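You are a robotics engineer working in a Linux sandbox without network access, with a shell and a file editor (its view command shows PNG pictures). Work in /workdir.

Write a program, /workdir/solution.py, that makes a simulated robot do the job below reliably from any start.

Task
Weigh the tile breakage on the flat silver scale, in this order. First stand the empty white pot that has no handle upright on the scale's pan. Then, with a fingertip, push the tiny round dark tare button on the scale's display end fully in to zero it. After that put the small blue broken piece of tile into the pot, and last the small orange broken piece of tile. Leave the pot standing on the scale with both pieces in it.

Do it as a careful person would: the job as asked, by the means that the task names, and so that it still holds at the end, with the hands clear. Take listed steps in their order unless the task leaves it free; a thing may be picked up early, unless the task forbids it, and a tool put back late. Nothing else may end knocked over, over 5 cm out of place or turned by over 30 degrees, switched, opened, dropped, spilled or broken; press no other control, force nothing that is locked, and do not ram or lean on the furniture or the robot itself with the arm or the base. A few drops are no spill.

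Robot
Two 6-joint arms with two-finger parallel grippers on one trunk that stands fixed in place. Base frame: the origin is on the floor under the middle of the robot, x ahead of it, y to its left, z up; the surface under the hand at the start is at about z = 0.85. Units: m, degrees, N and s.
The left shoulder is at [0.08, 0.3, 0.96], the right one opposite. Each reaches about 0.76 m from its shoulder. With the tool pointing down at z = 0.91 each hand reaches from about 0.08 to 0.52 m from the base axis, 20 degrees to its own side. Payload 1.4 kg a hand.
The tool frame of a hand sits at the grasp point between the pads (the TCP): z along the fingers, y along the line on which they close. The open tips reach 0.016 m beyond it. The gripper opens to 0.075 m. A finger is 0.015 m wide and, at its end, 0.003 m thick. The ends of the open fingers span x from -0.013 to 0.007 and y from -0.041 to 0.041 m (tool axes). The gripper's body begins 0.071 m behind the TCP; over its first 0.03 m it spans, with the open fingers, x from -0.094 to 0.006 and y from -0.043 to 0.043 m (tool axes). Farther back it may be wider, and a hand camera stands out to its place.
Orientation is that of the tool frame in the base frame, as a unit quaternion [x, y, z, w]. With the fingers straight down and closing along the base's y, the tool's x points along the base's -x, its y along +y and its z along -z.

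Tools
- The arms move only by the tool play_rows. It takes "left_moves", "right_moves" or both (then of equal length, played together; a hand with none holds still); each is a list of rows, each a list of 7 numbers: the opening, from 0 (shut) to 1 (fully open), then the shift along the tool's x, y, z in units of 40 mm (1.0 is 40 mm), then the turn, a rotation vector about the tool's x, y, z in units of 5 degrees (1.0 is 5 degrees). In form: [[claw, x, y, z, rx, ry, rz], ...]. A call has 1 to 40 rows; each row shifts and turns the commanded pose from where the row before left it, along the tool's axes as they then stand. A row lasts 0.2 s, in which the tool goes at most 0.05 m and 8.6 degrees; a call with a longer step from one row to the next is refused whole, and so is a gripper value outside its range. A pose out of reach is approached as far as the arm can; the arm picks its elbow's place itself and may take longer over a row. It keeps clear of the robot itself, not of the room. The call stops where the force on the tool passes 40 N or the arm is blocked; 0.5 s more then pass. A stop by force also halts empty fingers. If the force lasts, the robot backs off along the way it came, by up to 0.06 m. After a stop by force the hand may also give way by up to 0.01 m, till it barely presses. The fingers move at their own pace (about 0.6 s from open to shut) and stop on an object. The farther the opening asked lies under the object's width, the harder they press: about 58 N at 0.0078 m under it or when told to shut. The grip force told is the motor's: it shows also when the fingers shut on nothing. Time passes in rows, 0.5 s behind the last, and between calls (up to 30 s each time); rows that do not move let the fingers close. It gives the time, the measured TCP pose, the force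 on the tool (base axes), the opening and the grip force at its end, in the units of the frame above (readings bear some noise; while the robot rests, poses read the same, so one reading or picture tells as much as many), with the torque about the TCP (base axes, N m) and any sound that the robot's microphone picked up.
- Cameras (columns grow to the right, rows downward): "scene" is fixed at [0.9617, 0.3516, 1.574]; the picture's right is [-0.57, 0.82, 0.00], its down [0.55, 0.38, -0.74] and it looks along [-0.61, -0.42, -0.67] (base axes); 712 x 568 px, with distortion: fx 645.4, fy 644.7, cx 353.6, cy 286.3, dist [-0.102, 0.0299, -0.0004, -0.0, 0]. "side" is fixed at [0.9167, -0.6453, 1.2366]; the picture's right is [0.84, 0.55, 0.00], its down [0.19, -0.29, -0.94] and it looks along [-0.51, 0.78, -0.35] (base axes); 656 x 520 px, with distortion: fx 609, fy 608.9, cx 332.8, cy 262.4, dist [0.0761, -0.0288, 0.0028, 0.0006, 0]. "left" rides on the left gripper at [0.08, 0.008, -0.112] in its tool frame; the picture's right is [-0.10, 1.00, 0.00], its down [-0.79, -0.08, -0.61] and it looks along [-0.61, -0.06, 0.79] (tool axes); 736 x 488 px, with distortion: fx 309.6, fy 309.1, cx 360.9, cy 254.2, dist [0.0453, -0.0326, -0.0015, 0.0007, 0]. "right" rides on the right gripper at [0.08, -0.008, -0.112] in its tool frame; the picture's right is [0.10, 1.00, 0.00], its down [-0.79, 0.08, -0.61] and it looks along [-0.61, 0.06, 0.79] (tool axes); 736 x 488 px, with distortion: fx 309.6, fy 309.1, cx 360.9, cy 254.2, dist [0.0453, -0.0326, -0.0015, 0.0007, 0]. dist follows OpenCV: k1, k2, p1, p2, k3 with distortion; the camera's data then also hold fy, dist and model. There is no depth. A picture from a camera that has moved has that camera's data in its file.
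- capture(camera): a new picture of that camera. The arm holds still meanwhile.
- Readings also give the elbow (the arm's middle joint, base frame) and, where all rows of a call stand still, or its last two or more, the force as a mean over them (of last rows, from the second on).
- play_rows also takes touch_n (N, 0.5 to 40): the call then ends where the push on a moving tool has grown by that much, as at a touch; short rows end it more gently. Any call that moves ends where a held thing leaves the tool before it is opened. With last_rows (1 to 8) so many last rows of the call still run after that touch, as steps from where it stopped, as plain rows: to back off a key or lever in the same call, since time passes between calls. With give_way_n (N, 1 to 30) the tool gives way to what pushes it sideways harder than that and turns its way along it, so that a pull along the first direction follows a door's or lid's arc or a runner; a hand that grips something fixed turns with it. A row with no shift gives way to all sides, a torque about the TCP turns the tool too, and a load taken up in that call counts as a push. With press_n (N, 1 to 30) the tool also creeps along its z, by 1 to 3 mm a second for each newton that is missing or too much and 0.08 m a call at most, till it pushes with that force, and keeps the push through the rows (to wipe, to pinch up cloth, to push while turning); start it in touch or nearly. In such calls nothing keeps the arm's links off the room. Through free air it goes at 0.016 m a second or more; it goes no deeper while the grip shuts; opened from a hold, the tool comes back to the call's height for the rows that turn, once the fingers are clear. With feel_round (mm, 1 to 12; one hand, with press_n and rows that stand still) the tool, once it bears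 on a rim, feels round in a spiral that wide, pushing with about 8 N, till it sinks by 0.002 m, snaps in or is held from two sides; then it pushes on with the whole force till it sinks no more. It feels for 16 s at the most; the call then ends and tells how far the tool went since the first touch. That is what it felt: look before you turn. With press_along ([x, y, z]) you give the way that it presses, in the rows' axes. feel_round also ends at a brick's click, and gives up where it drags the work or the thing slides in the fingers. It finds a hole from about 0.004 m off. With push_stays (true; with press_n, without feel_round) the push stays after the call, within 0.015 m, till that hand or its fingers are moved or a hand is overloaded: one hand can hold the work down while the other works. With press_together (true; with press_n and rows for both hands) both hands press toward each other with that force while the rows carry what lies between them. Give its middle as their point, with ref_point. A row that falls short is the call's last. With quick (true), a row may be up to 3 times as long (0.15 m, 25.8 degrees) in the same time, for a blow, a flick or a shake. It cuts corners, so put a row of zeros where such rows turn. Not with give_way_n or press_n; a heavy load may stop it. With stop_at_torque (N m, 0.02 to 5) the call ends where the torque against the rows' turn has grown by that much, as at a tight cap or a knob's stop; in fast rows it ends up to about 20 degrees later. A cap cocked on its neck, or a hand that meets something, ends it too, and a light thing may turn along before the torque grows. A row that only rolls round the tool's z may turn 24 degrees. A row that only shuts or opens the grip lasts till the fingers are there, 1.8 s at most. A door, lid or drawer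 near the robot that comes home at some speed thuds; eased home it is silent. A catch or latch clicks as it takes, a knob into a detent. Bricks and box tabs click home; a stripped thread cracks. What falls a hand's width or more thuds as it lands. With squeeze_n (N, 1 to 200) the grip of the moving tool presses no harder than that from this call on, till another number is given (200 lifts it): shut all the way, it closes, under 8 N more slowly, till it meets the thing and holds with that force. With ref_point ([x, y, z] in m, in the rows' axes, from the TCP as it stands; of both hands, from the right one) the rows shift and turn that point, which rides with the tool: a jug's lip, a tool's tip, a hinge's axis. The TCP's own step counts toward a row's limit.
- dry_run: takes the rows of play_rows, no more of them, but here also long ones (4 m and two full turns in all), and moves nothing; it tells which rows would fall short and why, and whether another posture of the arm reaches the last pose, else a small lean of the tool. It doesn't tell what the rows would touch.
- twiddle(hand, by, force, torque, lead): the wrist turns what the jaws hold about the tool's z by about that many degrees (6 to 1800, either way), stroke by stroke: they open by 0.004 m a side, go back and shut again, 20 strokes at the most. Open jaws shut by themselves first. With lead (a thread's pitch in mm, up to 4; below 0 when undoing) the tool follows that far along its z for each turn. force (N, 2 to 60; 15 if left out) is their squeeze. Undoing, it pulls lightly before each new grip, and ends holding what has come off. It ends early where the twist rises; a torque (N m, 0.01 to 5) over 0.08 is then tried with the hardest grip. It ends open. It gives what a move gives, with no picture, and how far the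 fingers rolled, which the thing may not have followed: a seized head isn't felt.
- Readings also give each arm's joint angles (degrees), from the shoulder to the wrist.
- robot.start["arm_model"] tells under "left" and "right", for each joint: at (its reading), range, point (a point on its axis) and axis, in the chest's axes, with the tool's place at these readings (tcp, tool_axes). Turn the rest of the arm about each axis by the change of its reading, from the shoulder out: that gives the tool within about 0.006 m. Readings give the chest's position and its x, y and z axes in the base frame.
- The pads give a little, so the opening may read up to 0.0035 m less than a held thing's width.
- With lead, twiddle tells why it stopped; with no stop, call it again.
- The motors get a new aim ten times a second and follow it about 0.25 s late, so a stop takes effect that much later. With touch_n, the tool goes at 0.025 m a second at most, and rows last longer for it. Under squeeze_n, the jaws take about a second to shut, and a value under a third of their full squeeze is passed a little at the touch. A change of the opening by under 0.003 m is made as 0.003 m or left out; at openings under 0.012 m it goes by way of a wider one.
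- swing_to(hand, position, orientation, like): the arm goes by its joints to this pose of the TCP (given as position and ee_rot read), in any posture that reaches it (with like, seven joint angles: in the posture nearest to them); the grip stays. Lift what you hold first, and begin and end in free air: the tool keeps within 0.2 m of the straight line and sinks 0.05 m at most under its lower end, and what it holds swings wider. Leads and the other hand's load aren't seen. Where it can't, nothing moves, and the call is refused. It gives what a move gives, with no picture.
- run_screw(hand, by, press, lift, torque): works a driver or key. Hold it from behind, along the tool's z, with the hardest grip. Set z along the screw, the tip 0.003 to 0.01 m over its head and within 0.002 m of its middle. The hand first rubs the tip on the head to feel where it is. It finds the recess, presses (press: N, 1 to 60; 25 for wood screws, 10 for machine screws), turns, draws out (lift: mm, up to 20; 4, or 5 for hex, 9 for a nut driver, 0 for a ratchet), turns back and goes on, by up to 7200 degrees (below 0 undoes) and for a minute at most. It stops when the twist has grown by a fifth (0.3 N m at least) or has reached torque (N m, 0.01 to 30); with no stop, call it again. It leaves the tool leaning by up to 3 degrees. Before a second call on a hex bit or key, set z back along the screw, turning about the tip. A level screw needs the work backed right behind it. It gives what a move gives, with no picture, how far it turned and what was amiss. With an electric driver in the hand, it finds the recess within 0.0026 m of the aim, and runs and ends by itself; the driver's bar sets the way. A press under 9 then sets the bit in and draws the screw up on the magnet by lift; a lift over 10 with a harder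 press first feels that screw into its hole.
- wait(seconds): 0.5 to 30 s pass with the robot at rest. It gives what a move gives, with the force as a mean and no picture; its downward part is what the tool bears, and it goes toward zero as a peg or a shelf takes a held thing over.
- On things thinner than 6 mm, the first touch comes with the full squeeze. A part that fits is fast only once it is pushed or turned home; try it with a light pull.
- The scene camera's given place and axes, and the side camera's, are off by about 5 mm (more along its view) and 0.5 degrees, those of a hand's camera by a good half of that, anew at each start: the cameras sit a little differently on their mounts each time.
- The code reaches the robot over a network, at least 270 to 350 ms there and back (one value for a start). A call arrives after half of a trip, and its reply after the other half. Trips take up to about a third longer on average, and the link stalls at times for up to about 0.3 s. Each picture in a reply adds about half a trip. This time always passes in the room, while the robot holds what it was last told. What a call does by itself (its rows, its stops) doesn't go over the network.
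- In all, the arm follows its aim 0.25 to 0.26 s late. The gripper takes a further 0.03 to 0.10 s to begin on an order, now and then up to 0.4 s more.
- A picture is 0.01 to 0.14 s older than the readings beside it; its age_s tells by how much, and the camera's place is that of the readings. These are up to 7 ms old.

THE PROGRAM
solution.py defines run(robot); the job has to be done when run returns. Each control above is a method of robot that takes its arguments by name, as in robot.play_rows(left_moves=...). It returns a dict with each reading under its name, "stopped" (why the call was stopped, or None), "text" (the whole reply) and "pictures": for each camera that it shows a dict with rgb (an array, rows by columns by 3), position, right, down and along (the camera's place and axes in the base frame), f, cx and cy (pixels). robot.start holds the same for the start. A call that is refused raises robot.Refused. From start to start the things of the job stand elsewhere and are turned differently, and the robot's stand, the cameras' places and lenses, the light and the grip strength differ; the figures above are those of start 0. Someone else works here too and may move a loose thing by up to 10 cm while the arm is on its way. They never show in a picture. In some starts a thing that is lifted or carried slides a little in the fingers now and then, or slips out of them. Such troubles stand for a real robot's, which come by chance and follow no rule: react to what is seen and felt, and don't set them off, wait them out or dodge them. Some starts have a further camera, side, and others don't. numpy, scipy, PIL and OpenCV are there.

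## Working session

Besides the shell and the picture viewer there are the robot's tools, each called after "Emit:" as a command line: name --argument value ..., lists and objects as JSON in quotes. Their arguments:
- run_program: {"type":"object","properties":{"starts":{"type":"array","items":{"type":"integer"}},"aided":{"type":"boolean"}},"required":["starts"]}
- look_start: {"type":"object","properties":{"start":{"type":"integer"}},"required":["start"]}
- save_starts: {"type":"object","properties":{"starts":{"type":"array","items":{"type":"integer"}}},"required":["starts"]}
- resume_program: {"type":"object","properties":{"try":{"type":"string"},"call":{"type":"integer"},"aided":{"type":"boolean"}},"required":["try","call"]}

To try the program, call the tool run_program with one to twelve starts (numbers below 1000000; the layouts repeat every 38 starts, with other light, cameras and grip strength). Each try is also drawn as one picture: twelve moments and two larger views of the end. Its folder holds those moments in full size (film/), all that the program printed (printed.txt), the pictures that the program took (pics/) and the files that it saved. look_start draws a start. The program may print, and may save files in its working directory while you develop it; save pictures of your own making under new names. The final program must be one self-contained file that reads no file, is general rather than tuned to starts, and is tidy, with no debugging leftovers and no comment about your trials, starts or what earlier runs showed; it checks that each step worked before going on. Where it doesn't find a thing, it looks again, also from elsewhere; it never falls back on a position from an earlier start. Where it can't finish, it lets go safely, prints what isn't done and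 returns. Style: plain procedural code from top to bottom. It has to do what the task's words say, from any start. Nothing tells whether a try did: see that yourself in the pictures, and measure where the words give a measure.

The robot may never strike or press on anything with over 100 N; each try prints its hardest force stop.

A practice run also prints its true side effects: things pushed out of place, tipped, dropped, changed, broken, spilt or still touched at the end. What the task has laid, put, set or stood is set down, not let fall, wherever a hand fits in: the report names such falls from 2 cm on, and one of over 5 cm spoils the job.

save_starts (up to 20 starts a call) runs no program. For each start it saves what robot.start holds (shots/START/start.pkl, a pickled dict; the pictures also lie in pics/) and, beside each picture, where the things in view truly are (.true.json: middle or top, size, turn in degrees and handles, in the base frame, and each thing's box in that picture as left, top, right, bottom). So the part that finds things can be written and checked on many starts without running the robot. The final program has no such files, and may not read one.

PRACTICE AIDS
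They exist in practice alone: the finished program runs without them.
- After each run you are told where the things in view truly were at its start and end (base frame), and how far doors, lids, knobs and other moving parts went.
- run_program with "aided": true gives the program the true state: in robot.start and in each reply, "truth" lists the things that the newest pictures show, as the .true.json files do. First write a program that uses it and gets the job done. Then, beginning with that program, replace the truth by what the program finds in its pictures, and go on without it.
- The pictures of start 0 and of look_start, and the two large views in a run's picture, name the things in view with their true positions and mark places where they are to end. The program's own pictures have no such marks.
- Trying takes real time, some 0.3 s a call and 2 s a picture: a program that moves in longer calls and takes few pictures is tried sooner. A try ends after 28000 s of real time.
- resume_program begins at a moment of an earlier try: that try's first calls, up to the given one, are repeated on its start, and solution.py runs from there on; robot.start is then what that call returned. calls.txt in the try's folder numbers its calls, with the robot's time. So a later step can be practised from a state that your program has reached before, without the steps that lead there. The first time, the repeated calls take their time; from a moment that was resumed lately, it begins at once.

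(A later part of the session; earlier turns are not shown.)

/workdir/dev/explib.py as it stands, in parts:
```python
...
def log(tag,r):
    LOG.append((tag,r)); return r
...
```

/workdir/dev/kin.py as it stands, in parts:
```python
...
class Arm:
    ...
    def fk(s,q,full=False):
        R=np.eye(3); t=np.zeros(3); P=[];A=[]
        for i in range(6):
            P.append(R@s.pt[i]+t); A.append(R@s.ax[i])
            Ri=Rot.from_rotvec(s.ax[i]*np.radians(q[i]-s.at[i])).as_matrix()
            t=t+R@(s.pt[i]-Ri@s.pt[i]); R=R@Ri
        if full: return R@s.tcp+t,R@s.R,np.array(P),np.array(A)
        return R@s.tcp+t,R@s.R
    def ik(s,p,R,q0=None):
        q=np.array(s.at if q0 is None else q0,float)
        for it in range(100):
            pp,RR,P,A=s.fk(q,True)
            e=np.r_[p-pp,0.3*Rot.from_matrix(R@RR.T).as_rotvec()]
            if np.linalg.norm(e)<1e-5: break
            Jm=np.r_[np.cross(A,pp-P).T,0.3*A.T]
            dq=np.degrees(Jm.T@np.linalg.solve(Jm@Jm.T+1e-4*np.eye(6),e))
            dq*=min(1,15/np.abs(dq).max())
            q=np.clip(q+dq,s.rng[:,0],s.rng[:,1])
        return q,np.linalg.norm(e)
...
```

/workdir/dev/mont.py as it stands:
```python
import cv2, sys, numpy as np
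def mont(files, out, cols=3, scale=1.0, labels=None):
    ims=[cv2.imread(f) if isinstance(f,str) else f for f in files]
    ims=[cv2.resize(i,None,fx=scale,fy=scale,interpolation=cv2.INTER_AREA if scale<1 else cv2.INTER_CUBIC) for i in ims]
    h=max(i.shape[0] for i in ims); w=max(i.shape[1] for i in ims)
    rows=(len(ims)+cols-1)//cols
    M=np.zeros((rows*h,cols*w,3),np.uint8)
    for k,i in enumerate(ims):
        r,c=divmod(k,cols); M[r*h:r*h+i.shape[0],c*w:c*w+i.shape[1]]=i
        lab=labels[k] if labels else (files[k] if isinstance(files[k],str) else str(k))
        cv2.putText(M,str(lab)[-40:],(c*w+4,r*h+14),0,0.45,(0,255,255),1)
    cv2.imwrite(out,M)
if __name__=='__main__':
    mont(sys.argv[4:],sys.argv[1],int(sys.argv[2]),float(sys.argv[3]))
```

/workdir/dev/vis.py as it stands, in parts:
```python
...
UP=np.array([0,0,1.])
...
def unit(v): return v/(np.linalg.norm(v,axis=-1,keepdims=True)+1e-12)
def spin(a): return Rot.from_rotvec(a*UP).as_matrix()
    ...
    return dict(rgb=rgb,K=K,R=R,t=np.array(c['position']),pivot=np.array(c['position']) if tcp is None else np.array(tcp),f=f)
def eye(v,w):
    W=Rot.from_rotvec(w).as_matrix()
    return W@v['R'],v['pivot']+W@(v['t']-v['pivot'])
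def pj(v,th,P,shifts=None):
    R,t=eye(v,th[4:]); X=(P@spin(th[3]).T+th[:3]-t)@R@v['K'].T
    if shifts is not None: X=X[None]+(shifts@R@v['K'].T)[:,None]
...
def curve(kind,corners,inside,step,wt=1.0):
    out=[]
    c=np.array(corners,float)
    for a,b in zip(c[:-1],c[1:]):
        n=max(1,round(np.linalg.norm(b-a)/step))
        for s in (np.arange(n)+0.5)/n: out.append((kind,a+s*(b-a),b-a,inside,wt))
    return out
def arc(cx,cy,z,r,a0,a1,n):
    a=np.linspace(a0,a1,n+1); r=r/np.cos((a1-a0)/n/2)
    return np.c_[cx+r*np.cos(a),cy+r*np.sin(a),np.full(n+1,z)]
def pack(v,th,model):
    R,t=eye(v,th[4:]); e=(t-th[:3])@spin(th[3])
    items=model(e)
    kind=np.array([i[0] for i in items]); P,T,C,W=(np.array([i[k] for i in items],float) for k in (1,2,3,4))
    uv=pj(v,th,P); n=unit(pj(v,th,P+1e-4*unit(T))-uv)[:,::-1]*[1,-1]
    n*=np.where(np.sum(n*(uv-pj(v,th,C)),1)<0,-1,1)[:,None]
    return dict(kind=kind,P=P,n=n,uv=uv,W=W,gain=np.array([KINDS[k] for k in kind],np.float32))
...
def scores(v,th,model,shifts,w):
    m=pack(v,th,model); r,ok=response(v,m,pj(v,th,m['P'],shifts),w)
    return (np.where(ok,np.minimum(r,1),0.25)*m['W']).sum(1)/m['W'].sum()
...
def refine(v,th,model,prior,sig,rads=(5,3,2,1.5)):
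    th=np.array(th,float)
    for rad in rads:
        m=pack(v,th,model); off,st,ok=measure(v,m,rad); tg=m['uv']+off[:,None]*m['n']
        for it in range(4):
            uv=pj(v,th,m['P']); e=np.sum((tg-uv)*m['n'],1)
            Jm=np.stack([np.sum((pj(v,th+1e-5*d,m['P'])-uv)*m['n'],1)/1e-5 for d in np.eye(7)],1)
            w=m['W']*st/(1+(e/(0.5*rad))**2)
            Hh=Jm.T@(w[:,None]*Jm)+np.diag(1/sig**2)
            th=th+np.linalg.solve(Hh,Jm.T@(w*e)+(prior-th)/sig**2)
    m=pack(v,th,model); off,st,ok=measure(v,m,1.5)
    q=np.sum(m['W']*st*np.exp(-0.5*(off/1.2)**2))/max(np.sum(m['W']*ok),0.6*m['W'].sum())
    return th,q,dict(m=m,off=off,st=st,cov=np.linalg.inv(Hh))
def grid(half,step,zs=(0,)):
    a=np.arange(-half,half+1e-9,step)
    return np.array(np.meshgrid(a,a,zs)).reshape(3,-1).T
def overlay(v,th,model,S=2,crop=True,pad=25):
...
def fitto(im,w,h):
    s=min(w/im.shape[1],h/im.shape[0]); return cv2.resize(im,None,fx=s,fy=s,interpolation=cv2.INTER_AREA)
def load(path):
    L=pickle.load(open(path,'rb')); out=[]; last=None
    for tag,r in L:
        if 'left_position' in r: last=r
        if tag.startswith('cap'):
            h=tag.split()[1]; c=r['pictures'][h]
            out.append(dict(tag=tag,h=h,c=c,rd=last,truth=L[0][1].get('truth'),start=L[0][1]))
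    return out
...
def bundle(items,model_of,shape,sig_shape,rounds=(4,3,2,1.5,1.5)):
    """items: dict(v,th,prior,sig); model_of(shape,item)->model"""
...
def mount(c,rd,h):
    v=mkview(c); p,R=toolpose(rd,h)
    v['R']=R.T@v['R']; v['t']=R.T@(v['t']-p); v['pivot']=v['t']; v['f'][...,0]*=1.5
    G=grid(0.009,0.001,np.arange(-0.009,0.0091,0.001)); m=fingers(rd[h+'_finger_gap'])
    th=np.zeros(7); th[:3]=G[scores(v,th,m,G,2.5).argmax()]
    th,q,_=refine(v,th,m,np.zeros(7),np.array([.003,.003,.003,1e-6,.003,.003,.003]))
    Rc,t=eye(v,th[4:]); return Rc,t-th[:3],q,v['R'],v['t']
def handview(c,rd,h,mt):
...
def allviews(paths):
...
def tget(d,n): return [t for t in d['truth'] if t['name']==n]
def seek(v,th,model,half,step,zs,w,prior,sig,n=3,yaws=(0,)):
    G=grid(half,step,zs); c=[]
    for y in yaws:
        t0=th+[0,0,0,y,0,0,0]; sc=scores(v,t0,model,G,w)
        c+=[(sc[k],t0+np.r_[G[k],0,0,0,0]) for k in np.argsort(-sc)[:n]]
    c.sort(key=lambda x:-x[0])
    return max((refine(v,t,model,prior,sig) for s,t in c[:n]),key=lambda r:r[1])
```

View /workdir/dev/m1.png

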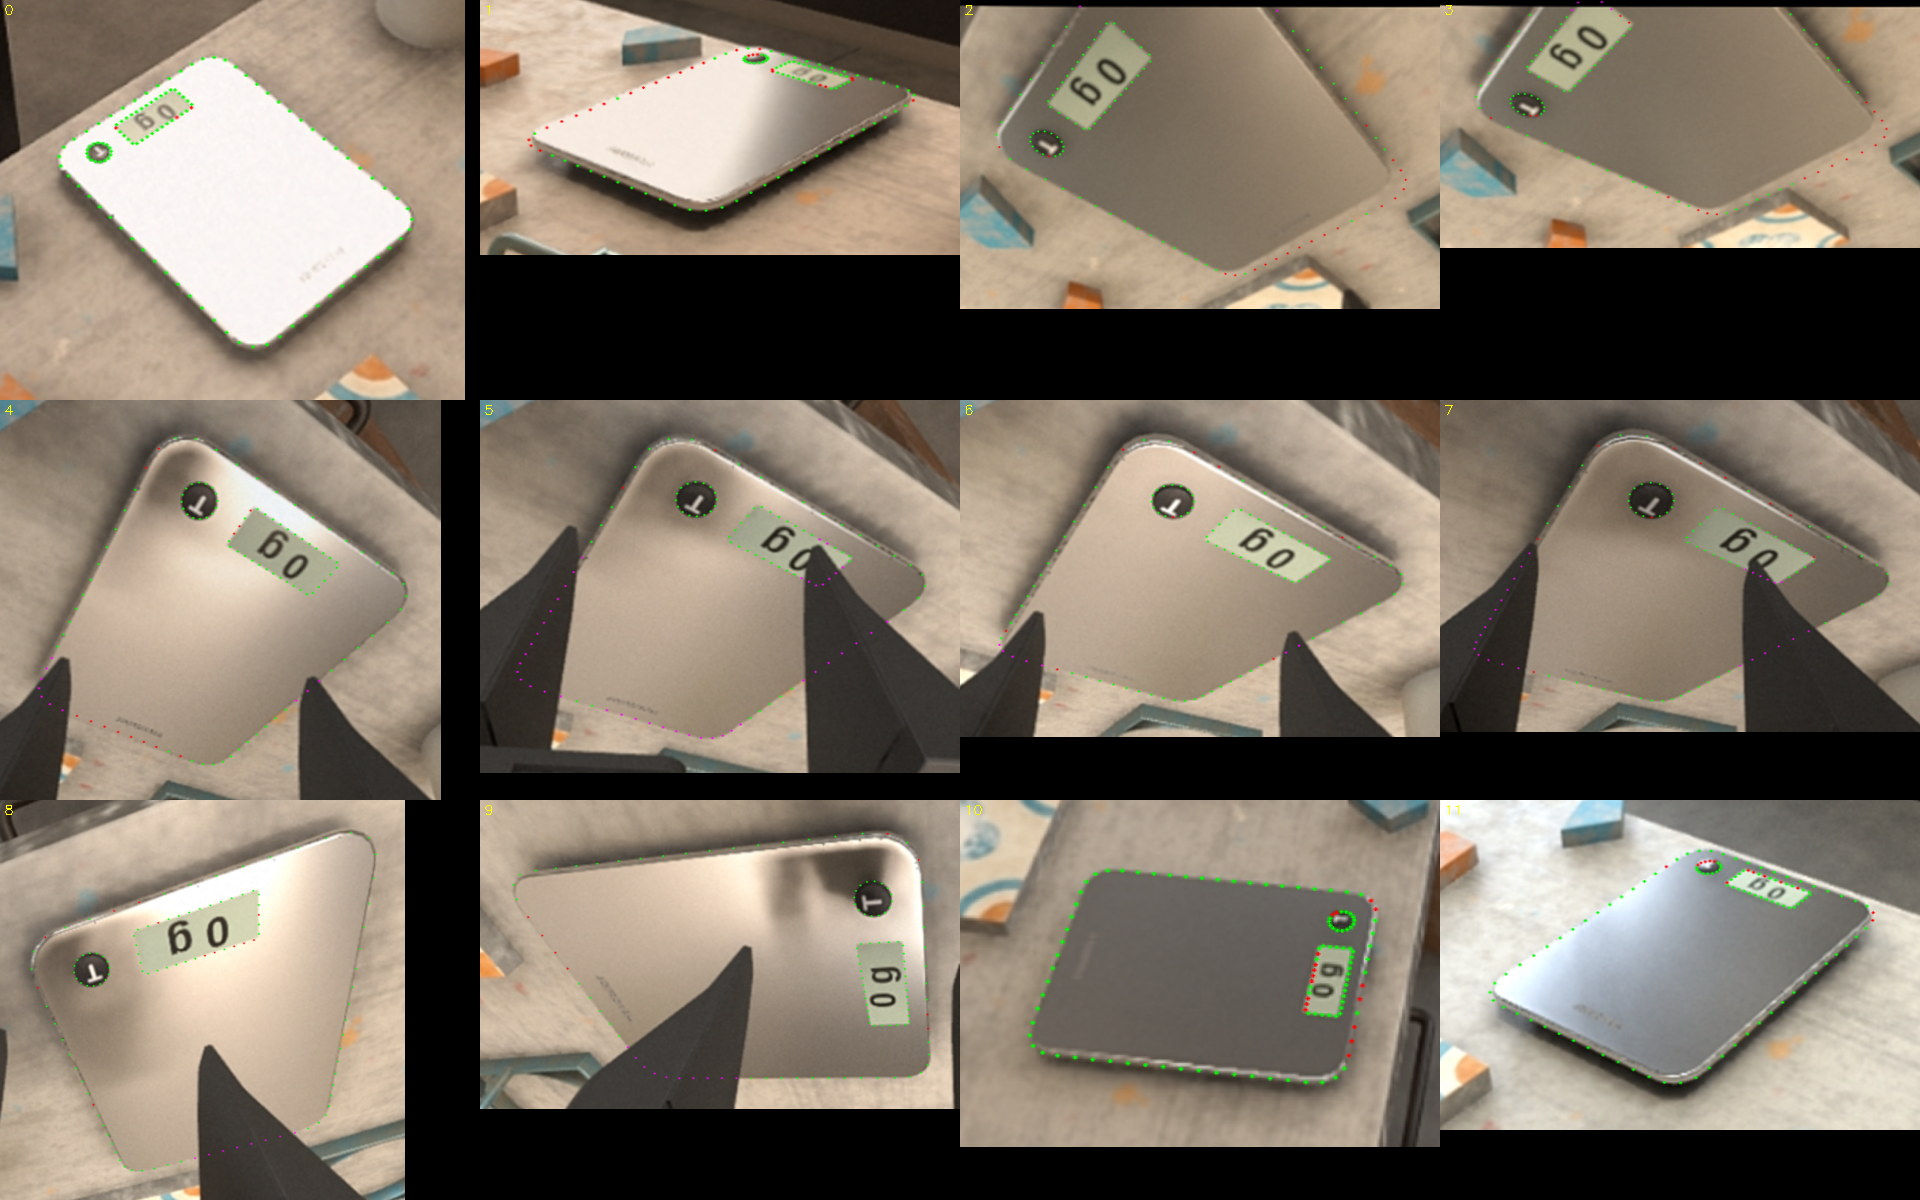

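```bash
cd /workdir; python3 - <<'E'
import re
s=open('dev/vis.py').read()
s=s.replace('''def eye(v,w):
    W=Rot.from_rotvec(w).as_matrix()
    return W@v['R'],v['pivot']+W@(v['t']-v['pivot'])
def pj(v,th,P,shifts=None):
    R,t=eye(v,th[4:]); X=(P@spin(th[3]).T+th[:3]-t)@R@v['K'].T''','''def lean(th): return cv2.Rodrigues(np.array([th[4],th[5],0.]))[0]
def axes(th):
    c,s=np.cos(th[3]),np.sin(th[3]); return lean(th)@np.array([[c,-s,0],[s,c,0],[0,0,1]])
def level(v,th):
    p=v['pivot']; return p+lean(th).T@(th[:3]-p)
def pj(v,th,P,shifts=None):
    R,t=v['R'],v['t']; X=(P@axes(th).T+th[:3]-t)@R@v['K'].T''')
s=s.replace("R,t=eye(v,th[4:]); e=(t-th[:3])@spin(th[3])","e=(v['t']-th[:3])@axes(th)")
s=s.replace('np.eye(7)','np.eye(6)').replace('np.zeros(7)','np.zeros(6)')
s=s.replace("np.array([.003,.003,.003,1e-6,.003,.003,.003]))","np.array([.003,.003,.003,.003,.003,.003]))")
s=s.replace("Rc,t=eye(v,th[4:]); return Rc,t-th[:3],q,v['R'],v['t']","A=axes(th); return A.T@v['R'],A.T@(v['t']-th[:3]),q,v['R'],v['t']")
i=s.index('def seek')
s=s[:i]+'''def seek(v,th,model,half,step,zs,w,prior,sig,n=3,yaws=(0,),jit=8):
    G=grid(half,step,zs); c=[]
    for y in yaws:
        t0=th+[0,0,0,y,0,0]; sc=scores(v,t0,model,G,w)
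        c+=[(sc[k],t0+np.r_[G[k],0,0,0]) for k in np.argsort(-sc)[:n]]
    c.sort(key=lambda x:-x[0])
    best=max((refine(v,t,model,prior,sig) for s,t in c[:n]),key=lambda r:r[1])
    rng=np.random.default_rng(0)
    for k in range(jit):
        r=refine(v,best[0]+rng.normal(size=6)*np.minimum(sig,[.001,.001,.001,.03,.04,.04]),model,prior,sig,(7,4,2.5,1.5))
        if r[1]>best[1]: best=r
    return best
'''
open('dev/vis.py','w').write(s)
E
cat > dev/calscale.py <<'E'
import sys; sys.path.insert(0,'/workdir/dev')
from vis import *
from mont import mont
def scale(sh):
    br,bz,dx0,dx1,dw,cr,oz,hl,hw,ox=sh
    def model(e):
        out=curve('dark',arc(0,0,bz,br,0,2*np.pi,16),[0,0,0],1,1.5)
        out+=curve('green',[[dx0,.055-dw,0],[dx0,.055+dw,0],[dx1,.055+dw,0],[dx1,.055-dw,0],[dx0,.055-dw,0]],[0,.055,0],0.005)
        pts=np.vstack([arc(ox+sx*(hl-cr),.055+sy*(hw-cr),oz,cr,k*np.pi/2,(k+1)*np.pi/2,3) for k,(sx,sy) in enumerate(((1,1),(-1,1),(-1,-1),(1,-1)))])
        return out+curve('edge',np.r_[pts,pts[:1]],[.086,.055,0],0.012,0.5)
    return model
if __name__=='__main__':
    sh=np.array([0.009,0.001,-0.012,0.012,0.03,0.018,-0.002,0.109,0.084,0.086])
    V=allviews([f'runs/004_start{s}/log.pkl' for s in (1,6,12,15,20,31)])
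    items=[]
    for d in V:
        if 'scale' in d['tag'] or 'park' in d['tag']:
            c=tget(d,'kitchen scale tare button')[0]['centre']; th=np.array([c[0],c[1],0.868,0,0,0]); hand='tool' in d['v']
            sig=np.array([.03,.03,.015,.08,.06,.06] if hand else [.02,.02,.008,.02,.01,.01])
            t,q,_=seek(d['v'],th,scale(sh),0.024,0.003,(-0.012,-0.006,0,0.006,0.012),3,th,sig,4,(-.06,0,.06))
            items.append(dict(v=d['v'],th=t,prior=th,sig=sig,d=d,q=q))
    print(np.round([I['q'] for I in items],2))
    good=[I for I in items if I['q']>0.45]
    sh=bundle(good,lambda s,I:scale(s),sh,np.array([.003]*10),(2,1.5,1.5))
    for I in items:
        if 'tool' in I['v']:
            d=I['d'];h=d['h'];p,R=I['v']['tool'];th=I['th']; W=axes(th).T
            print(d['path'][9:16],h[0],round(I['q'],2),'true-read mm',np.round((I['prior'][:3]-p-W@(th[:3]-p))*1000,1),'w(tool)',np.round(R.T@Rot.from_matrix(W).as_rotvec(degrees=True),1))
        else: print(I['d']['h'],round(I['q'],2),np.round((I['th']-I['prior'])*1000,1))
E
time python3 dev/calscale.py
cat > dev/calpot.py <<'E'
import sys; sys.path.insert(0,'/workdir/dev')
from vis import *
from mont import mont
def pot(sh):
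    rr,rt,rb,zb,rf,zf=sh
    def model(e):
        out=curve('ridge',arc(0,0,0,rr,0,2*np.pi,48),[0,0,0],1)
        az=np.arctan2(e[1],e[0]); d=np.hypot(e[0],e[1]); k=(rt-rb)/0.1
        a=np.arccos(np.clip((rt+k*e[2])/d,-1,0.98))
        for s in (-1,1):
            u=np.array([np.cos(az+s*a),np.sin(az+s*a),0])
            out+=curve('edge',[u*(rt-k*0.008)-0.008*UP,u*(rb)-0.1*UP],[0,0,-0.05],0.008,0.6)
        out+=curve('bright',arc(0,0,zf,rf,az-0.8*a,az+0.8*a,12),[0,0,-0.08],1,0.8)
        return out
    return model
if __name__=='__main__':
    sh=np.array([0.0497,0.051,0.044,0,0.042,-0.111])
    V=allviews([f'runs/004_start{s}/log.pkl' for s in (1,6,12,15,31)])
    items=[]
    for d in V:
        if 'pot' in d['tag'] or 'park' in d['tag']:
            c=tget(d,'mixing pot')[0]['centre']; th=np.array([c[0],c[1],0.965,0,0,0]); hand='tool' in d['v']
            d['v']['rw']=3 if hand else 2
            sig=np.array([.03,.03,.015,1e-4,.06,.06] if hand else [.02,.02,.008,1e-4,.01,.01])
            t,q,_=seek(d['v'],th,pot(sh),0.027,0.0015,(-0.012,-0.006,0,0.006,0.012),3,th,sig,4)
            items.append(dict(v=d['v'],th=t,prior=th,sig=sig,d=d,q=q))
    print(np.round([I['q'] for I in items],2))
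    good=[I for I in items if I['q']>0.35]
    sh=bundle(good,lambda s,I:pot(s),sh,np.array([.0001,.003,.003,.003,.003,.003]),(3,2,1.5,1.5))
    for I in items:
        d=I['d'];h=d['h'];th=I['th']
        if 'tool' in I['v']:
            p,R=I['v']['tool']; W=axes(th).T
            print(d['path'][9:16],h[0],round(I['q'],2),'true-read mm',np.round((I['prior'][:3]-level(I['v'],th))*1000,1),'w(tool)',np.round(R.T@Rot.from_matrix(W).as_rotvec(degrees=True),1))
        else: print(I['d']['h'],round(I['q'],2),np.round((I['th']-I['prior'])*1000,1))
    mont([fitto(overlay(I['v'],I['th'],pot(sh),3),380,380) for I in items[5:20]],'dev/m1.png',5,1)
E
time python3 dev/calpot.py
```

```text
[0.91 0.88 0.84 0.81 0.84 0.93 0.87 0.89 0.85 0.89 0.78 0.66 0.75 0.74
 0.84 0.91 0.88 0.89 0.81 0.9  0.82 0.72 0.83 0.86 0.83 0.9  0.88 0.87
 0.79 0.88 0.75 0.84 0.82 0.77 0.89 0.88 0.85 0.86 0.86 0.83 0.92 0.86
 0.87 0.82 0.76 0.92 0.85 0.87 0.76 0.9  0.77 0.83 0.8  0.77 0.84 0.87
 0.83 0.86 0.79 0.9 ]
2 [  9.14   0.2  -12.49  11.95  30.21  18.03  -2.32 109.46  84.48  86.56] q 0.857
1.5 [ 9.1600e+00  6.0000e-02 -1.2550e+01  1.1940e+01  3.0240e+01  1.8000e+01
 -2.3900e+00  1.0956e+02  8.4610e+01  8.6800e+01] q 0.857
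1.5 [ 9.1600e+00  3.0000e-02 -1.2550e+01  1.1950e+01  3.0250e+01  1.7970e+01
 -2.4000e+00  1.0957e+02  8.4650e+01  8.6880e+01] q 0.851
sd [0.03 0.1  0.08 0.08 0.05 0.25 0.11 0.24 0.09 0.23]
scene 0.89 [-8.5  3.1 -2.4  2.5  6.2 18.4]
side 0.87 [ 0.9 -2.   3.2 -6.3 14.1  3.5]
start1/ l 0.87 true-read mm [-3.1 -2.4  3.8] w(tool) [-1.  -1.7 -1.5]
start1/ l 0.84 true-read mm [-4.5 -4.8  3.4] w(tool) [-1.3 -1.9 -0.8]
start1/ r 0.83 true-read mm [-1.   5.3  7.1] w(tool) [ 3.1 -0.9  0. ]
start1/ r 0.95 true-read mm [-0.4  3.9  1. ] w(tool) [ 2.7 -1.8 -0.2]
start1/ r 0.88 true-read mm [-0.9  3.7  1.8] w(tool) [ 2.2 -2.  -0.2]
start1/ r 0.91 true-read mm [-0.6  3.7  1.7] w(tool) [ 2.3 -1.9 -0.2]
start1/ r 0.84 true-read mm [-1.1  4.1  2.1] w(tool) [ 0.8 -2.9 -0.5]
start1/ r 0.9 true-read mm [-2.   4.4  4. ] w(tool) [ 2.8  1.1 -0.5]
scene 0.77 [ 9.8  7.2 -1.7 -4.7  4.2 -3.1]
side 0.69 [13.4 13.4  6.7  8.7 -4.7 -4.8]
start6/ l 0.79 true-read mm [-2.1 -0.4  1.4] w(tool) [ 0.3 -1.3  2.5]
start6/ l 0.78 true-read mm [-2.9 -3.8  0.2] w(tool) [ 0.  -1.4  3.1]
start6/ r 0.83 true-read mm [-2.3 -0.5  5.2] w(tool) [ 1.   1.8 -0.1]
start6/ r 0.93 true-read mm [-0.5 -3.  -0.4] w(tool) [-0.1  1.1 -0.1]
start6/ r 0.91 true-read mm [-0.2 -2.6 -3. ] w(tool) [-0.5  1.  -0.4]
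start6/ r 0.91 true-read mm [-0.2 -2.5 -1.4] w(tool) [-0.4  1.1 -0.3]
start6/ r 0.79 true-read mm [-2.1 -3.3  0.7] w(tool) [ 0.2  1.3 -0.7]
start6/ r 0.91 true-read mm [-1.1 -1.1 -1.2] w(tool) [-0.9  0.9 -0.4]
scene 0.83 [-0.7 -2.5 -2.3  1.6 -9.1  8.7]
side 0.75 [ 6.6  3.5  8.1  8.3 -5.3  3.8]
start12 l 0.85 true-read mm [-2.5 -4.9  8.8] w(tool) [-2.1 -3.3  0.9]
start12 l 0.9 true-read mm [-4.1 -8.3  8.9] w(tool) [-2.6 -3.6  1. ]
start12 r 0.81 true-read mm [-3.1 -1.4  3. ] w(tool) [2.6 2.3 5.7]
start12 r 0.9 true-read mm [-2.9 -4.1  0.6] w(tool) [2.  1.9 6.1]
start12 r 0.9 true-read mm [-1.3 -4.  -5.5] w(tool) [1.  1.7 5.6]
start12 r 0.9 true-read mm [-2.1 -3.4 -2.9] w(tool) [1.2 1.8 5.6]
start12 r 0.77 true-read mm [-0.2 -1.5  0. ] w(tool) [2.1 0.5 5.1]
start12 r 0.9 true-read mm [-2.1 -6.9 -0.7] w(tool) [-0.4  2.6  5.3]
scene 0.77 [ 8.9 -5.8 10.2 -4.  -8.7 -2.7]
side 0.84 [ 1.5 -2.2  3.1 -6.3 10.4  5.8]
start15 l 0.84 true-read mm [ 0.8  7.1 -5.8] w(tool) [-1.5  3.1 -0.3]
start15 l 0.84 true-read mm [  2.7   5.1 -10.3] w(tool) [-1.4  3.   0.2]
start15 r 0.89 true-read mm [-4.1  1.8  3.9] w(tool) [-0.8 -2.   2. ]
start15 r 0.91 true-read mm [-2.   3.3  0.6] w(tool) [-1.1 -2.2  2.1]
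start15 r 0.88 true-read mm [-2.7  2.9  2. ] w(tool) [-1.1 -2.2  2. ]
start15 r 0.89 true-read mm [-1.7  2.5  0.8] w(tool) [-1.2 -2.2  2.1]
start15 r 0.84 true-read mm [-4.5  4.9  5.7] w(tool) [-1.4 -1.6  1.9]
start15 r 0.86 true-read mm [-3.8  2.4 -0.1] w(tool) [ 0.8 -2.2  1.9]
scene 0.92 [-9.7 -1.3 -0.5 -5.8 -0.3  3.2]
side 0.84 [ 8.2 -7.6  3.  -5.8  2.   1.2]
start20 l 0.89 true-read mm [ 0.6  4.6 -0.2] w(tool) [-2.7  1.3  1.3]
start20 l 0.83 true-read mm [ 1.2  5.3 -3.6] w(tool) [-2.2  1.3  1.5]
start20 r 0.74 true-read mm [ 1.5 -1.5  4.3] w(tool) [ 1.4  1.4 -1. ]
start20 r 0.93 true-read mm [ 1.9 -3.4 -0.4] w(tool) [ 0.8  0.8 -1.1]
start20 r 0.87 true-read mm [ 1.5 -2.4 -5.1] w(tool) [ 0.5  0.3 -1.5]
start20 r 0.9 true-read mm [ 1.7 -3.  -2.6] w(tool) [ 0.5  0.5 -1.4]
start20 r 0.74 true-read mm [ 0.1 -0.8  1. ] w(tool) [ 1.8 -0.5 -1.1]
start20 r 0.91 true-read mm [ 1.3 -4.2 -0.1] w(tool) [-0.2  1.5 -1.4]
scene 0.76 [-7.4 -3.1  6.2  7.1  1.7  5. ]
side 0.85 [  9.1 -21.5   9.1   0.3  -0.7  -0. ]
start31 l 0.85 true-read mm [-0.9 -0.9 -6.2] w(tool) [-3.   1.3  1.1]
start31 l 0.82 true-read mm [ 0.1 -1.  -6.9] w(tool) [-2.9  1.5  1.2]
start31 r 0.82 true-read mm [-2.7  2.   6.2] w(tool) [ 1.9 -0.7  2.5]
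start31 r 0.85 true-read mm [-1.9  1.5  3.4] w(tool) [ 1.5 -1.1  2.7]
start31 r 0.84 true-read mm [-3.5  0.6  3.7] w(tool) [ 1.3 -0.9  2.6]
start31 r 0.88 true-read mm [-1.7  0.4  2.3] w(tool) [ 1.  -1.1  2.5]
start31 r 0.78 true-read mm [-1.7  2.   3.1] w(tool) [-0.1 -1.2  2. ]
start31 r 0.91 true-read mm [-1.8  1.2  1.9] w(tool) [ 1.4 -0.2  2.2]
[0.92 0.96 0.93 0.92 0.92 0.93 0.94 0.9  0.86 0.9  0.95 0.94 0.95 0.89
 0.9  0.93 0.93 0.94 0.89 0.88 0.93 0.9  0.91 0.92 0.93]
3 [  49.88   51.24   44.45    0.     43.29 -111.13] q 0.924
2 [  49.87   51.31   44.47    0.     43.24 -111.28] q 0.922
1.5 [  49.87   51.33   44.48    0.     43.22 -111.38] q 0.92
1.5 [  49.87   51.33   44.48    0.     43.22 -111.39] q 0.921
sd [0.09 0.15 0.16 3.   0.38 0.61]
scene 0.92 [0.2 3.9 7.3 0.  1.6 3.7]
side 0.96 [ 0.8 -4.3  4.1  0.  -0.7 -4.1]
start1/ l 0.94 true-read mm [ 1.1 -1.6  2.2] w(tool) [-0.2 -2.   0.1]
start1/ l 0.92 true-read mm [-0.5 -2.7  5.5] w(tool) [ 0.4 -1.7 -0.3]
start1/ l 0.92 true-read mm [-2.3 -1.2  5.9] w(tool) [ 0.1 -1.7 -0.1]
scene 0.93 [17.7 -0.3  9.7 -0.   4.  -5.3]
side 0.94 [ 7.1  5.8  2.5  0.   0.5 -6.8]
start6/ l 0.91 true-read mm [ 1.  -4.8  1.2] w(tool) [-0.  -1.3  0. ]
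start6/ l 0.87 true-read mm [-3.  -2.5  3.3] w(tool) [-0.8 -1.   0.7]
start6/ l 0.9 true-read mm [ 1.8 -3.1  3.7] w(tool) [-1.2 -1.1  1.4]
scene 0.95 [-4.9  2.8  6.7 -0.  -0.3  2.5]
side 0.94 [ 7.   1.4  9.1 -0.   4.3  4.3]
start12 l 0.95 true-read mm [1.2 0.6 3.9] w(tool) [-1.8 -3.6  0.7]
start12 l 0.89 true-read mm [-1.3  0.2  8.2] w(tool) [-1.3 -3.5  1.1]
start12 l 0.9 true-read mm [-1.9  0.6 10.9] w(tool) [-1.1 -3.6  1.4]
scene 0.93 [ 5.3 -1.5 16.2 -0.  -4.7 -3.3]
side 0.93 [ 3.  -5.3  4.2  0.  -2.6 -5.1]
start15 l 0.95 true-read mm [ 2.9  2.2 -4.8] w(tool) [-0.8  3.1  0.3]
start15 l 0.89 true-read mm [ 2.2 -2.2 -9.2] w(tool) [-0.3  3.3  0.3]
start15 l 0.87 true-read mm [  3.3   3.4 -10.6] w(tool) [-0.5  3.2  0.5]
scene 0.93 [-1.1 -8.4 19.1 -0.   5.8  7.3]
side 0.9 [  2.7 -10.7   0.3   0.    3.5  -5.4]
start31 l 0.92 true-read mm [ 2.8  0.9 -3.3] w(tool) [-2.3  1.4  1.3]
start31 l 0.9 true-read mm [ 1.2 -3.6 -4.7] w(tool) [-1.7  1.6  1.4]
start31 l 0.92 true-read mm [ 1.9  1.  -5.4] w(tool) [-1.5  1.5  1.7]
real	0m16.423s
user	0m16.493s
sys	0m1.133s

real	0m8.140s
user	0m8.386s
sys	0m0.591s
```

View /workdir/dev/m1.png

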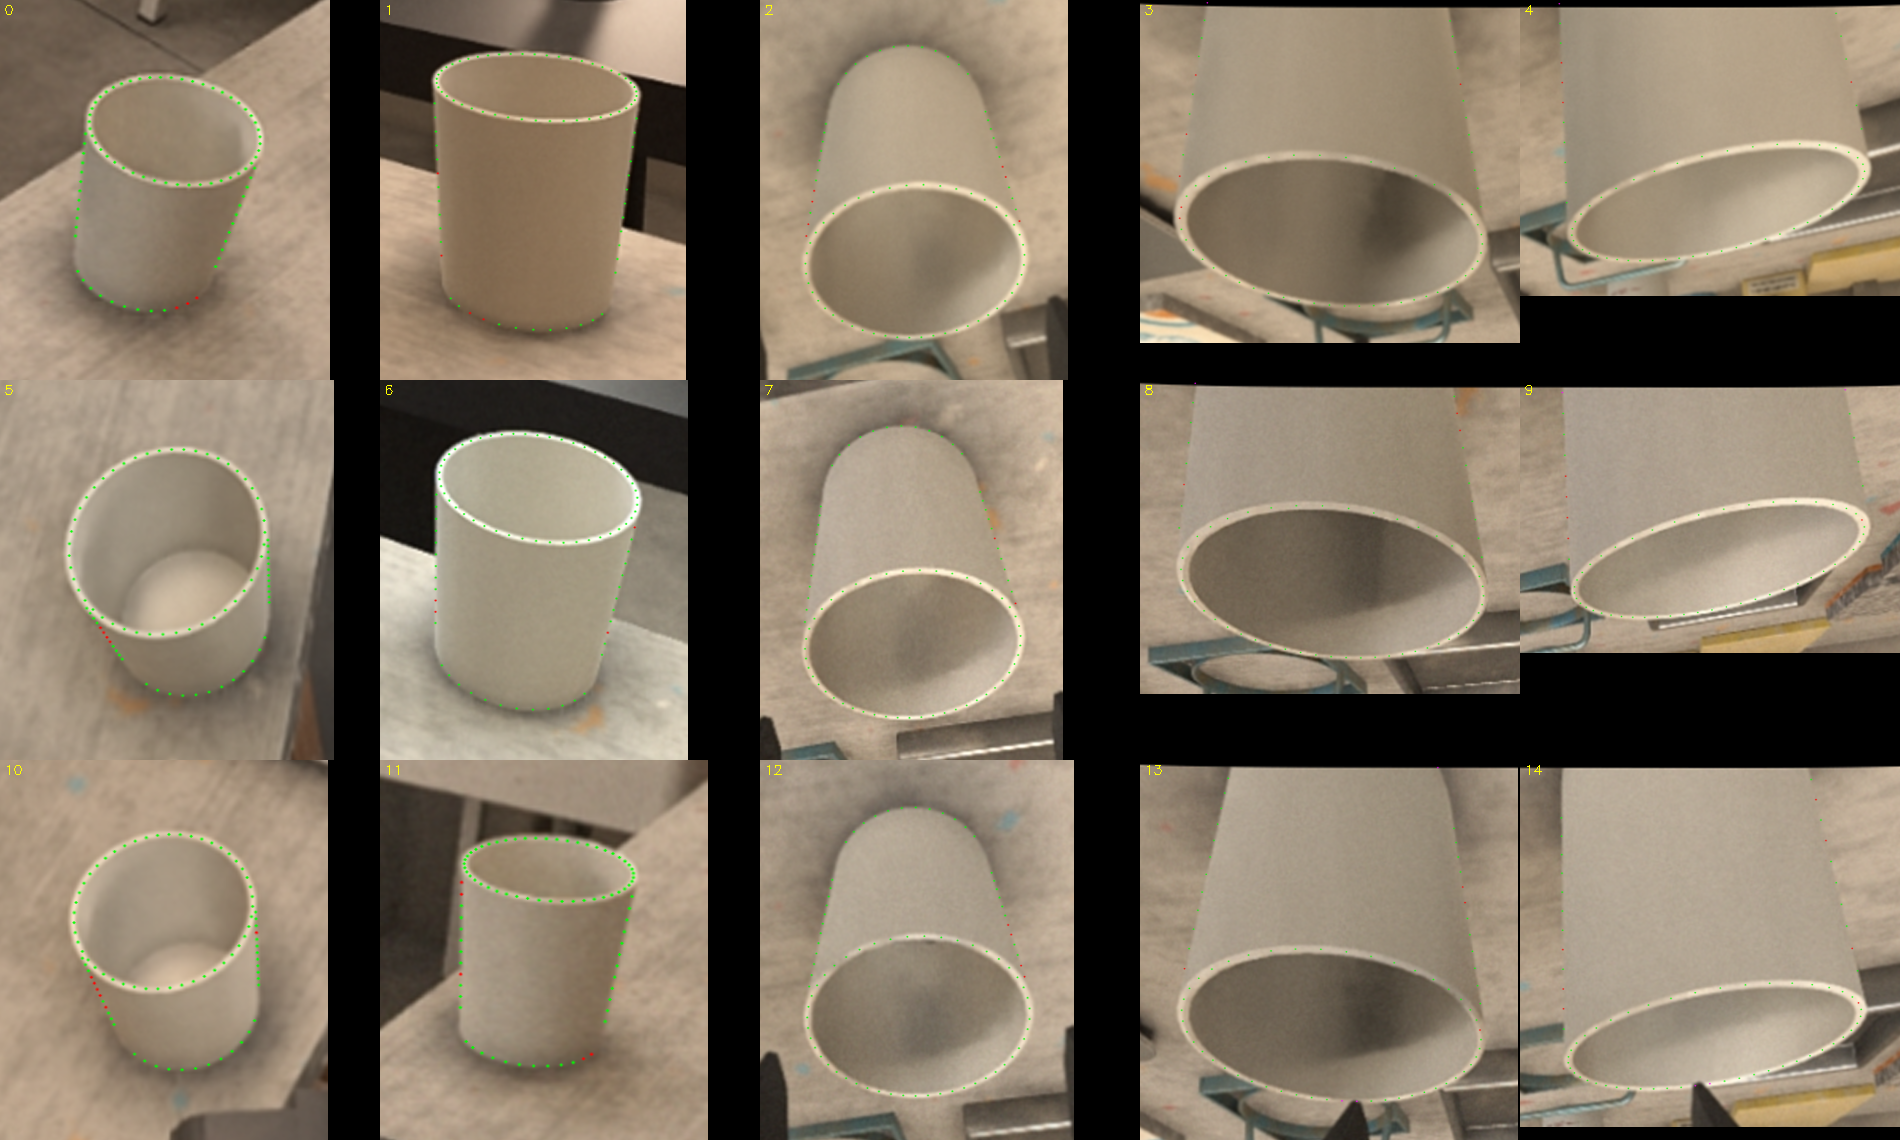

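```bash
cd /workdir; cat > dev/calpiece.py <<'E'
import sys; sys.path.insert(0,'/workdir/dev')
from vis import *
from mont import mont
def piece(sh,col):
    C=np.c_[sh.reshape(4,2),np.zeros(4)]; dn=np.array([0,0,-0.018])
    def model(e):
        out=[]; N=np.roll(C,-1,0)
        see=np.sum(unit(np.cross(N-C,UP))*unit(e-C),1)>0.03
        for i in range(4):
            a,b=C[i],N[i]
            if see[i]: out+=curve('bright',[a,b],[0,0,0],0.004,0.7)+curve(col,[a+dn,b+dn],dn/2,0.004)
            else: out+=curve(col,[a,b],dn/2,0.004)
            if see[i]!=see[i-1]: out+=curve(col,[a,a+dn],dn/2,0.004)
        return out
    return model
if __name__=='__main__':
    V=allviews([f'runs/004_start{s}/log.pkl' for s in (1,6,12,15,20,31)])
    for which in ('blue','orange'):
        sh=np.array([-32.5,-22,32.5,-22,12,22,-26,9.5])/1000
        items=[]
        for d in V:
            if 'piece' in d['tag']:
                p,R=d['v']['tool']; ps=tget(d,'broken tile piece'); k=int(np.argmin([np.linalg.norm(np.array(t['centre'])-p) for t in ps])); t=ps[k]
                col=('blue','orange')[k]
                if col!=which: continue
                c=t['centre']; th=np.array([c[0],c[1],0.868,np.radians(t['yaw']),0,0])
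                sig=np.array([.03,.03,.008,.08,.04,.04])
                t,q,_=seek(d['v'],th,piece(sh,col),0.02,0.002,(-0.012,-0.006,0,0.006,0.012),3,th,sig,4,(-.06,0,.06))
                items.append(dict(v=d['v'],th=t,prior=th,sig=sig,d=d,q=q,col=col))
        print(np.round([I['q'] for I in items],2))
        good=[I for I in items if I['q']>0.3]
        sh=bundle(good,lambda s,I:piece(s,I['col']),sh,np.array([.0001,.0001,.0003,.0001,.005,.005,.005,.005]),(4,3,2,1.5,1.5))
        for I in items:
            d=I['d'];h=d['h'];th=I['th']
            p,R=I['v']['tool']; W=(axes(th)@spin(-I['prior'][3])).T
            print(d['path'][9:16],h[0],round(I['q'],2),'true-read mm',np.round((I['prior'][:3]-p-W@(th[:3]-p))*1000,1),'w(tool)',np.round(R.T@Rot.from_matrix(W).as_rotvec(degrees=True),1))
        if which=='blue': ims=[]
        ims+=[fitto(overlay(I['v'],I['th'],piece(sh,I['col']),3),300,300) for I in items[1::2]]
    mont(ims,'dev/m1.png',6,1)
E
time python3 dev/calpiece.py
```

```text
[0.66 0.64 0.63 0.61 0.65 0.65 0.59 0.54 0.65 0.63 0.59 0.59]
4 [-32.51 -22.02  32.61 -21.98  10.98  20.9  -23.63  11.4 ] q 0.7
3 [-32.51 -22.02  32.59 -21.98  10.66  21.14 -23.83  11.34] q 0.706
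2 [-32.51 -22.02  32.57 -21.98  10.15  21.77 -24.23  11.23] q 0.731
1.5 [-32.51 -22.02  32.55 -21.98   9.91  21.98 -24.43  11.16] q 0.727
1.5 [-32.51 -22.02  32.56 -21.98   9.88  22.01 -24.43  11.14] q 0.738
sd [0.1  0.1  0.28 0.1  0.34 0.29 0.29 0.27]
start1/ r 0.74 true-read mm [4.8 3.8 7.3] w(tool) [2.3 1.1 3.4]
start1/ r 0.77 true-read mm [2.5 3.1 6.3] w(tool) [2.6 0.1 3.5]
start6/ r 0.73 true-read mm [-2.7  0.1  2.8] w(tool) [-1.1  0.8  2. ]
start6/ r 0.75 true-read mm [-2.2 -0.3  3.1] w(tool) [-1.2  0.9  1.9]
start12 r 0.73 true-read mm [0.9 2.4 4.6] w(tool) [2.  3.7 9. ]
start12 r 0.75 true-read mm [-0.5  1.4  3.9] w(tool) [2.1 3.2 9.3]
start15 r 0.71 true-read mm [-3.9  6.5  7. ] w(tool) [ 0.2 -0.9  4.7]
start15 r 0.68 true-read mm [-4.8  5.   6.8] w(tool) [ 0.1 -1.   4.8]
start20 r 0.76 true-read mm [0.8 1.5 1.3] w(tool) [1.4 2.2 2.1]
start20 r 0.77 true-read mm [-0.4  0.   1.6] w(tool) [1.4 1.9 2.2]
start31 r 0.65 true-read mm [-3.4  3.6  4.8] w(tool) [ 1.7 -1.1  5.6]
start31 r 0.67 true-read mm [-3.1  2.2  3.5] w(tool) [ 1.3 -1.4  5.7]
[0.72 0.71 0.68 0.71 0.68 0.64 0.6  0.59 0.63 0.59 0.66 0.67]
4 [-32.55 -22.02  32.98 -21.98  10.46  21.49 -24.6   11.1 ] q 0.688
3 [-32.55 -22.02  32.91 -21.98   9.86  21.45 -24.49  11.06] q 0.691
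2 [-32.53 -22.02  32.8  -21.98   9.55  21.45 -24.6   11.  ] q 0.703
1.5 [-32.53 -22.02  32.73 -21.98   9.37  21.48 -24.69  10.92] q 0.701
1.5 [-32.52 -22.02  32.72 -21.98   9.35  21.5  -24.7   10.91] q 0.704
sd [0.1  0.1  0.27 0.1  0.37 0.32 0.28 0.31]
start1/ r 0.75 true-read mm [3.  4.8 6.8] w(tool) [ 3.2 -0.1  3.1]
start1/ r 0.77 true-read mm [2.4 3.1 5.6] w(tool) [ 2.9 -0.3  3.1]
start6/ r 0.75 true-read mm [-0.  -0.9  1.8] w(tool) [0.3 2.6 2.4]
start6/ r 0.78 true-read mm [-0.8 -2.6  1.6] w(tool) [-0.2  2.7  2.6]
start12 r 0.67 true-read mm [-0.6  1.2  1.8] w(tool) [0.3 2.3 6.9]
start12 r 0.7 true-read mm [-0.4  0.3  2.7] w(tool) [-0.8  2.7  7.4]
start15 r 0.65 true-read mm [-3.6  3.5  6.3] w(tool) [ 0.  -1.9  4.3]
start15 r 0.63 true-read mm [-3.8  0.8  6.4] w(tool) [ 0.1 -2.   4.6]
start20 r 0.66 true-read mm [-12.9  -7.    6.7] w(tool) [-1.4 -2.7  1.9]
start20 r 0.65 true-read mm [-11.5  -6.1   4.7] w(tool) [-1.6 -4.   1.6]
start31 r 0.71 true-read mm [0.5 0.1 5.6] w(tool) [1.4 1.5 4.6]
start31 r 0.73 true-read mm [-1.5 -0.9  5.6] w(tool) [1.1 1.3 4.5]
real	0m7.656s
user	0m7.650s
sys	0m0.926s
```

View /workdir/dev/m1.png

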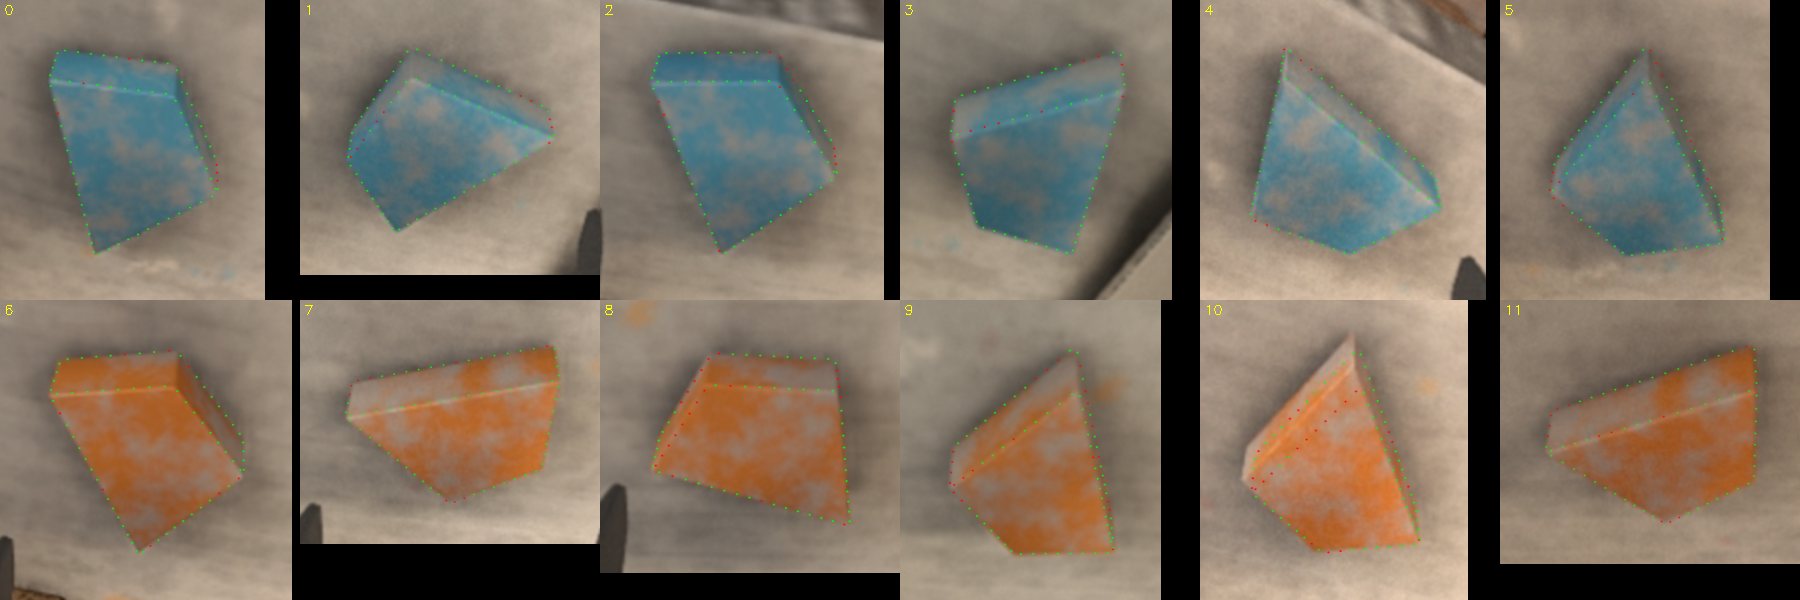

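```bash
cd /workdir; cat > dev/t3.py <<'E'
import sys; sys.path.insert(0,'/workdir/dev')
from kin import *
rowsd=[]
for s in (1,6,12,15,31):
    L=pickle.load(open(f'runs/004_start{s}/log.pkl','rb')); st=L[0][1]
    A={h:Arm(st,h) for h in ('left','right')}; prev={h:A[h].at for h in A}
    for tag,r in L:
        if 'cmd' in r:
            h,p,R=r['cmd']; qm=np.array(r[h+'_joint angles'])[J]
            pm=np.array(r[h+'_position']);Rm=Rot.from_quat(r[h+'_ee_rot']).as_matrix()
            qc,e=A[h].ik(p,R,qm); q2,_=A[h].ik(pm,Rm,qm)
            pf,Rf=A[h].fk(qm)
            if s==31 and h=='right': print(tag,'dq',np.round(qc-prev[h]),'err',np.round(q2-qc,2),'fk err',np.round((pf-pm)*1000,1))
            rowsd.append((qc-prev[h],q2-qc)); prev[h]=qc
D=np.array(rowsd)
for j in range(6):
    u=D[:,0,j]>2; d=D[:,0,j]<-2
    print(j,'up',D[u,1,j].mean().round(2),D[u,1,j].std().round(2),'down',D[d,1,j].mean().round(2),D[d,1,j].std().round(2))
E
python3 dev/t3.py
```

```text
up dq [  0.  -2. -22.  24.   0.  -0.] err [-0.01 -0.06  1.48 -0.96  0.    0.1 ] fk err [0.3 0.1 0.3]
park dq [-34. -29.  26. -12.   0.   0.] err [ 0.29  1.43 -1.46  0.5   0.41  0.3 ] fk err [0.2 0.2 0.7]
scale dq [ 52.  44. -53.   4.   0.   0.] err [-0.03 -1.54  2.25 -1.31  0.46  0.54] fk err [ 0.3 -0.3  0.1]
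scale dq [-0.  3.  8. -1. -0.  0.] err [ 0.02 -0.29 -0.52  0.04  0.24  0.41] fk err [-0.2 -0.   0.4]
scale dq [  0. -25.  36. -32.   0.   0.] err [ 0.01  0.55 -0.07 -0.04  0.07  0.22] fk err [-0.1  0.1  0.2]
scale dq [ -0.  17. -17.   9.  -0.  -0.] err [ 0.06 -0.31  0.39 -0.25  0.07  0.01] fk err [-0.3  0.4  0.3]
scale dq [ -4.   6. -17.  19.  -1.  46.] err [ 0.2  -0.68  0.42 -0.36  0.39 -0.46] fk err [ 0.1 -0.2 -0.4]
scale dq [  8.   0.  -0.   0.   2. -92.] err [-0.17  0.22  0.91 -0.56 -0.16  0.56] fk err [0.2 0.3 0.4]
piece dq [-18.   5. -12.   5.  -1.  46.] err [ 0.15 -0.38  0.19 -0.05  0.06 -0.06] fk err [ 0.1 -0.3  0.2]
piece dq [ 0.  5.  1. -4. -0. -0.] err [ 0.19 -0.2  -0.18  0.32  0.01  0.23] fk err [0.2 0.1 0.3]
piece dq [-11.  -3.  -1. -12.  -0.  -0.] err [0.17 0.14 1.12 0.18 0.45 0.18] fk err [ 0.   0.  -0.2]
piece dq [ 0.  1.  7. -8.  0.  0.] err [ 0.05 -1.21 -0.06  0.35  0.27  0.15] fk err [ 0.1 -0.4 -0.1]
0 up -0.19 0.11 down 0.15 0.13
1 up -0.72 0.36 down 0.45 0.36
2 up -0.23 0.49 down 0.72 0.59
3 up -0.41 0.32 down 0.16 0.35
4 up -0.27 0.0 down nan nan
5 up -0.39 0.19 down 0.33 0.11/workdir/dev/t3.py:18: RuntimeWarning: Mean of empty slice.
  print(j,'up',D[u,1,j].mean().round(2),D[u,1,j].std().round(2),'down',D[d,1,j].mean().round(2),D[d,1,j].std().round(2))
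numpy/_core/_methods.py:144: RuntimeWarning: invalid value encountered in scalar divide
  ret = ret.dtype.type(ret / rcount)
numpy/_core/_methods.py:222: RuntimeWarning: Degrees of freedom <= 0 for slice
  ret = _var(a, axis=axis, dtype=dtype, out=out, ddof=ddof,
numpy/_core/_methods.py:180: RuntimeWarning: invalid value encountered in divide
  arrmean = um.true_divide(arrmean, div, out=arrmean,
numpy/_core/_methods.py:214: RuntimeWarning: invalid value encountered in scalar divide
  ret = ret.dtype.type(ret / rcount)
```

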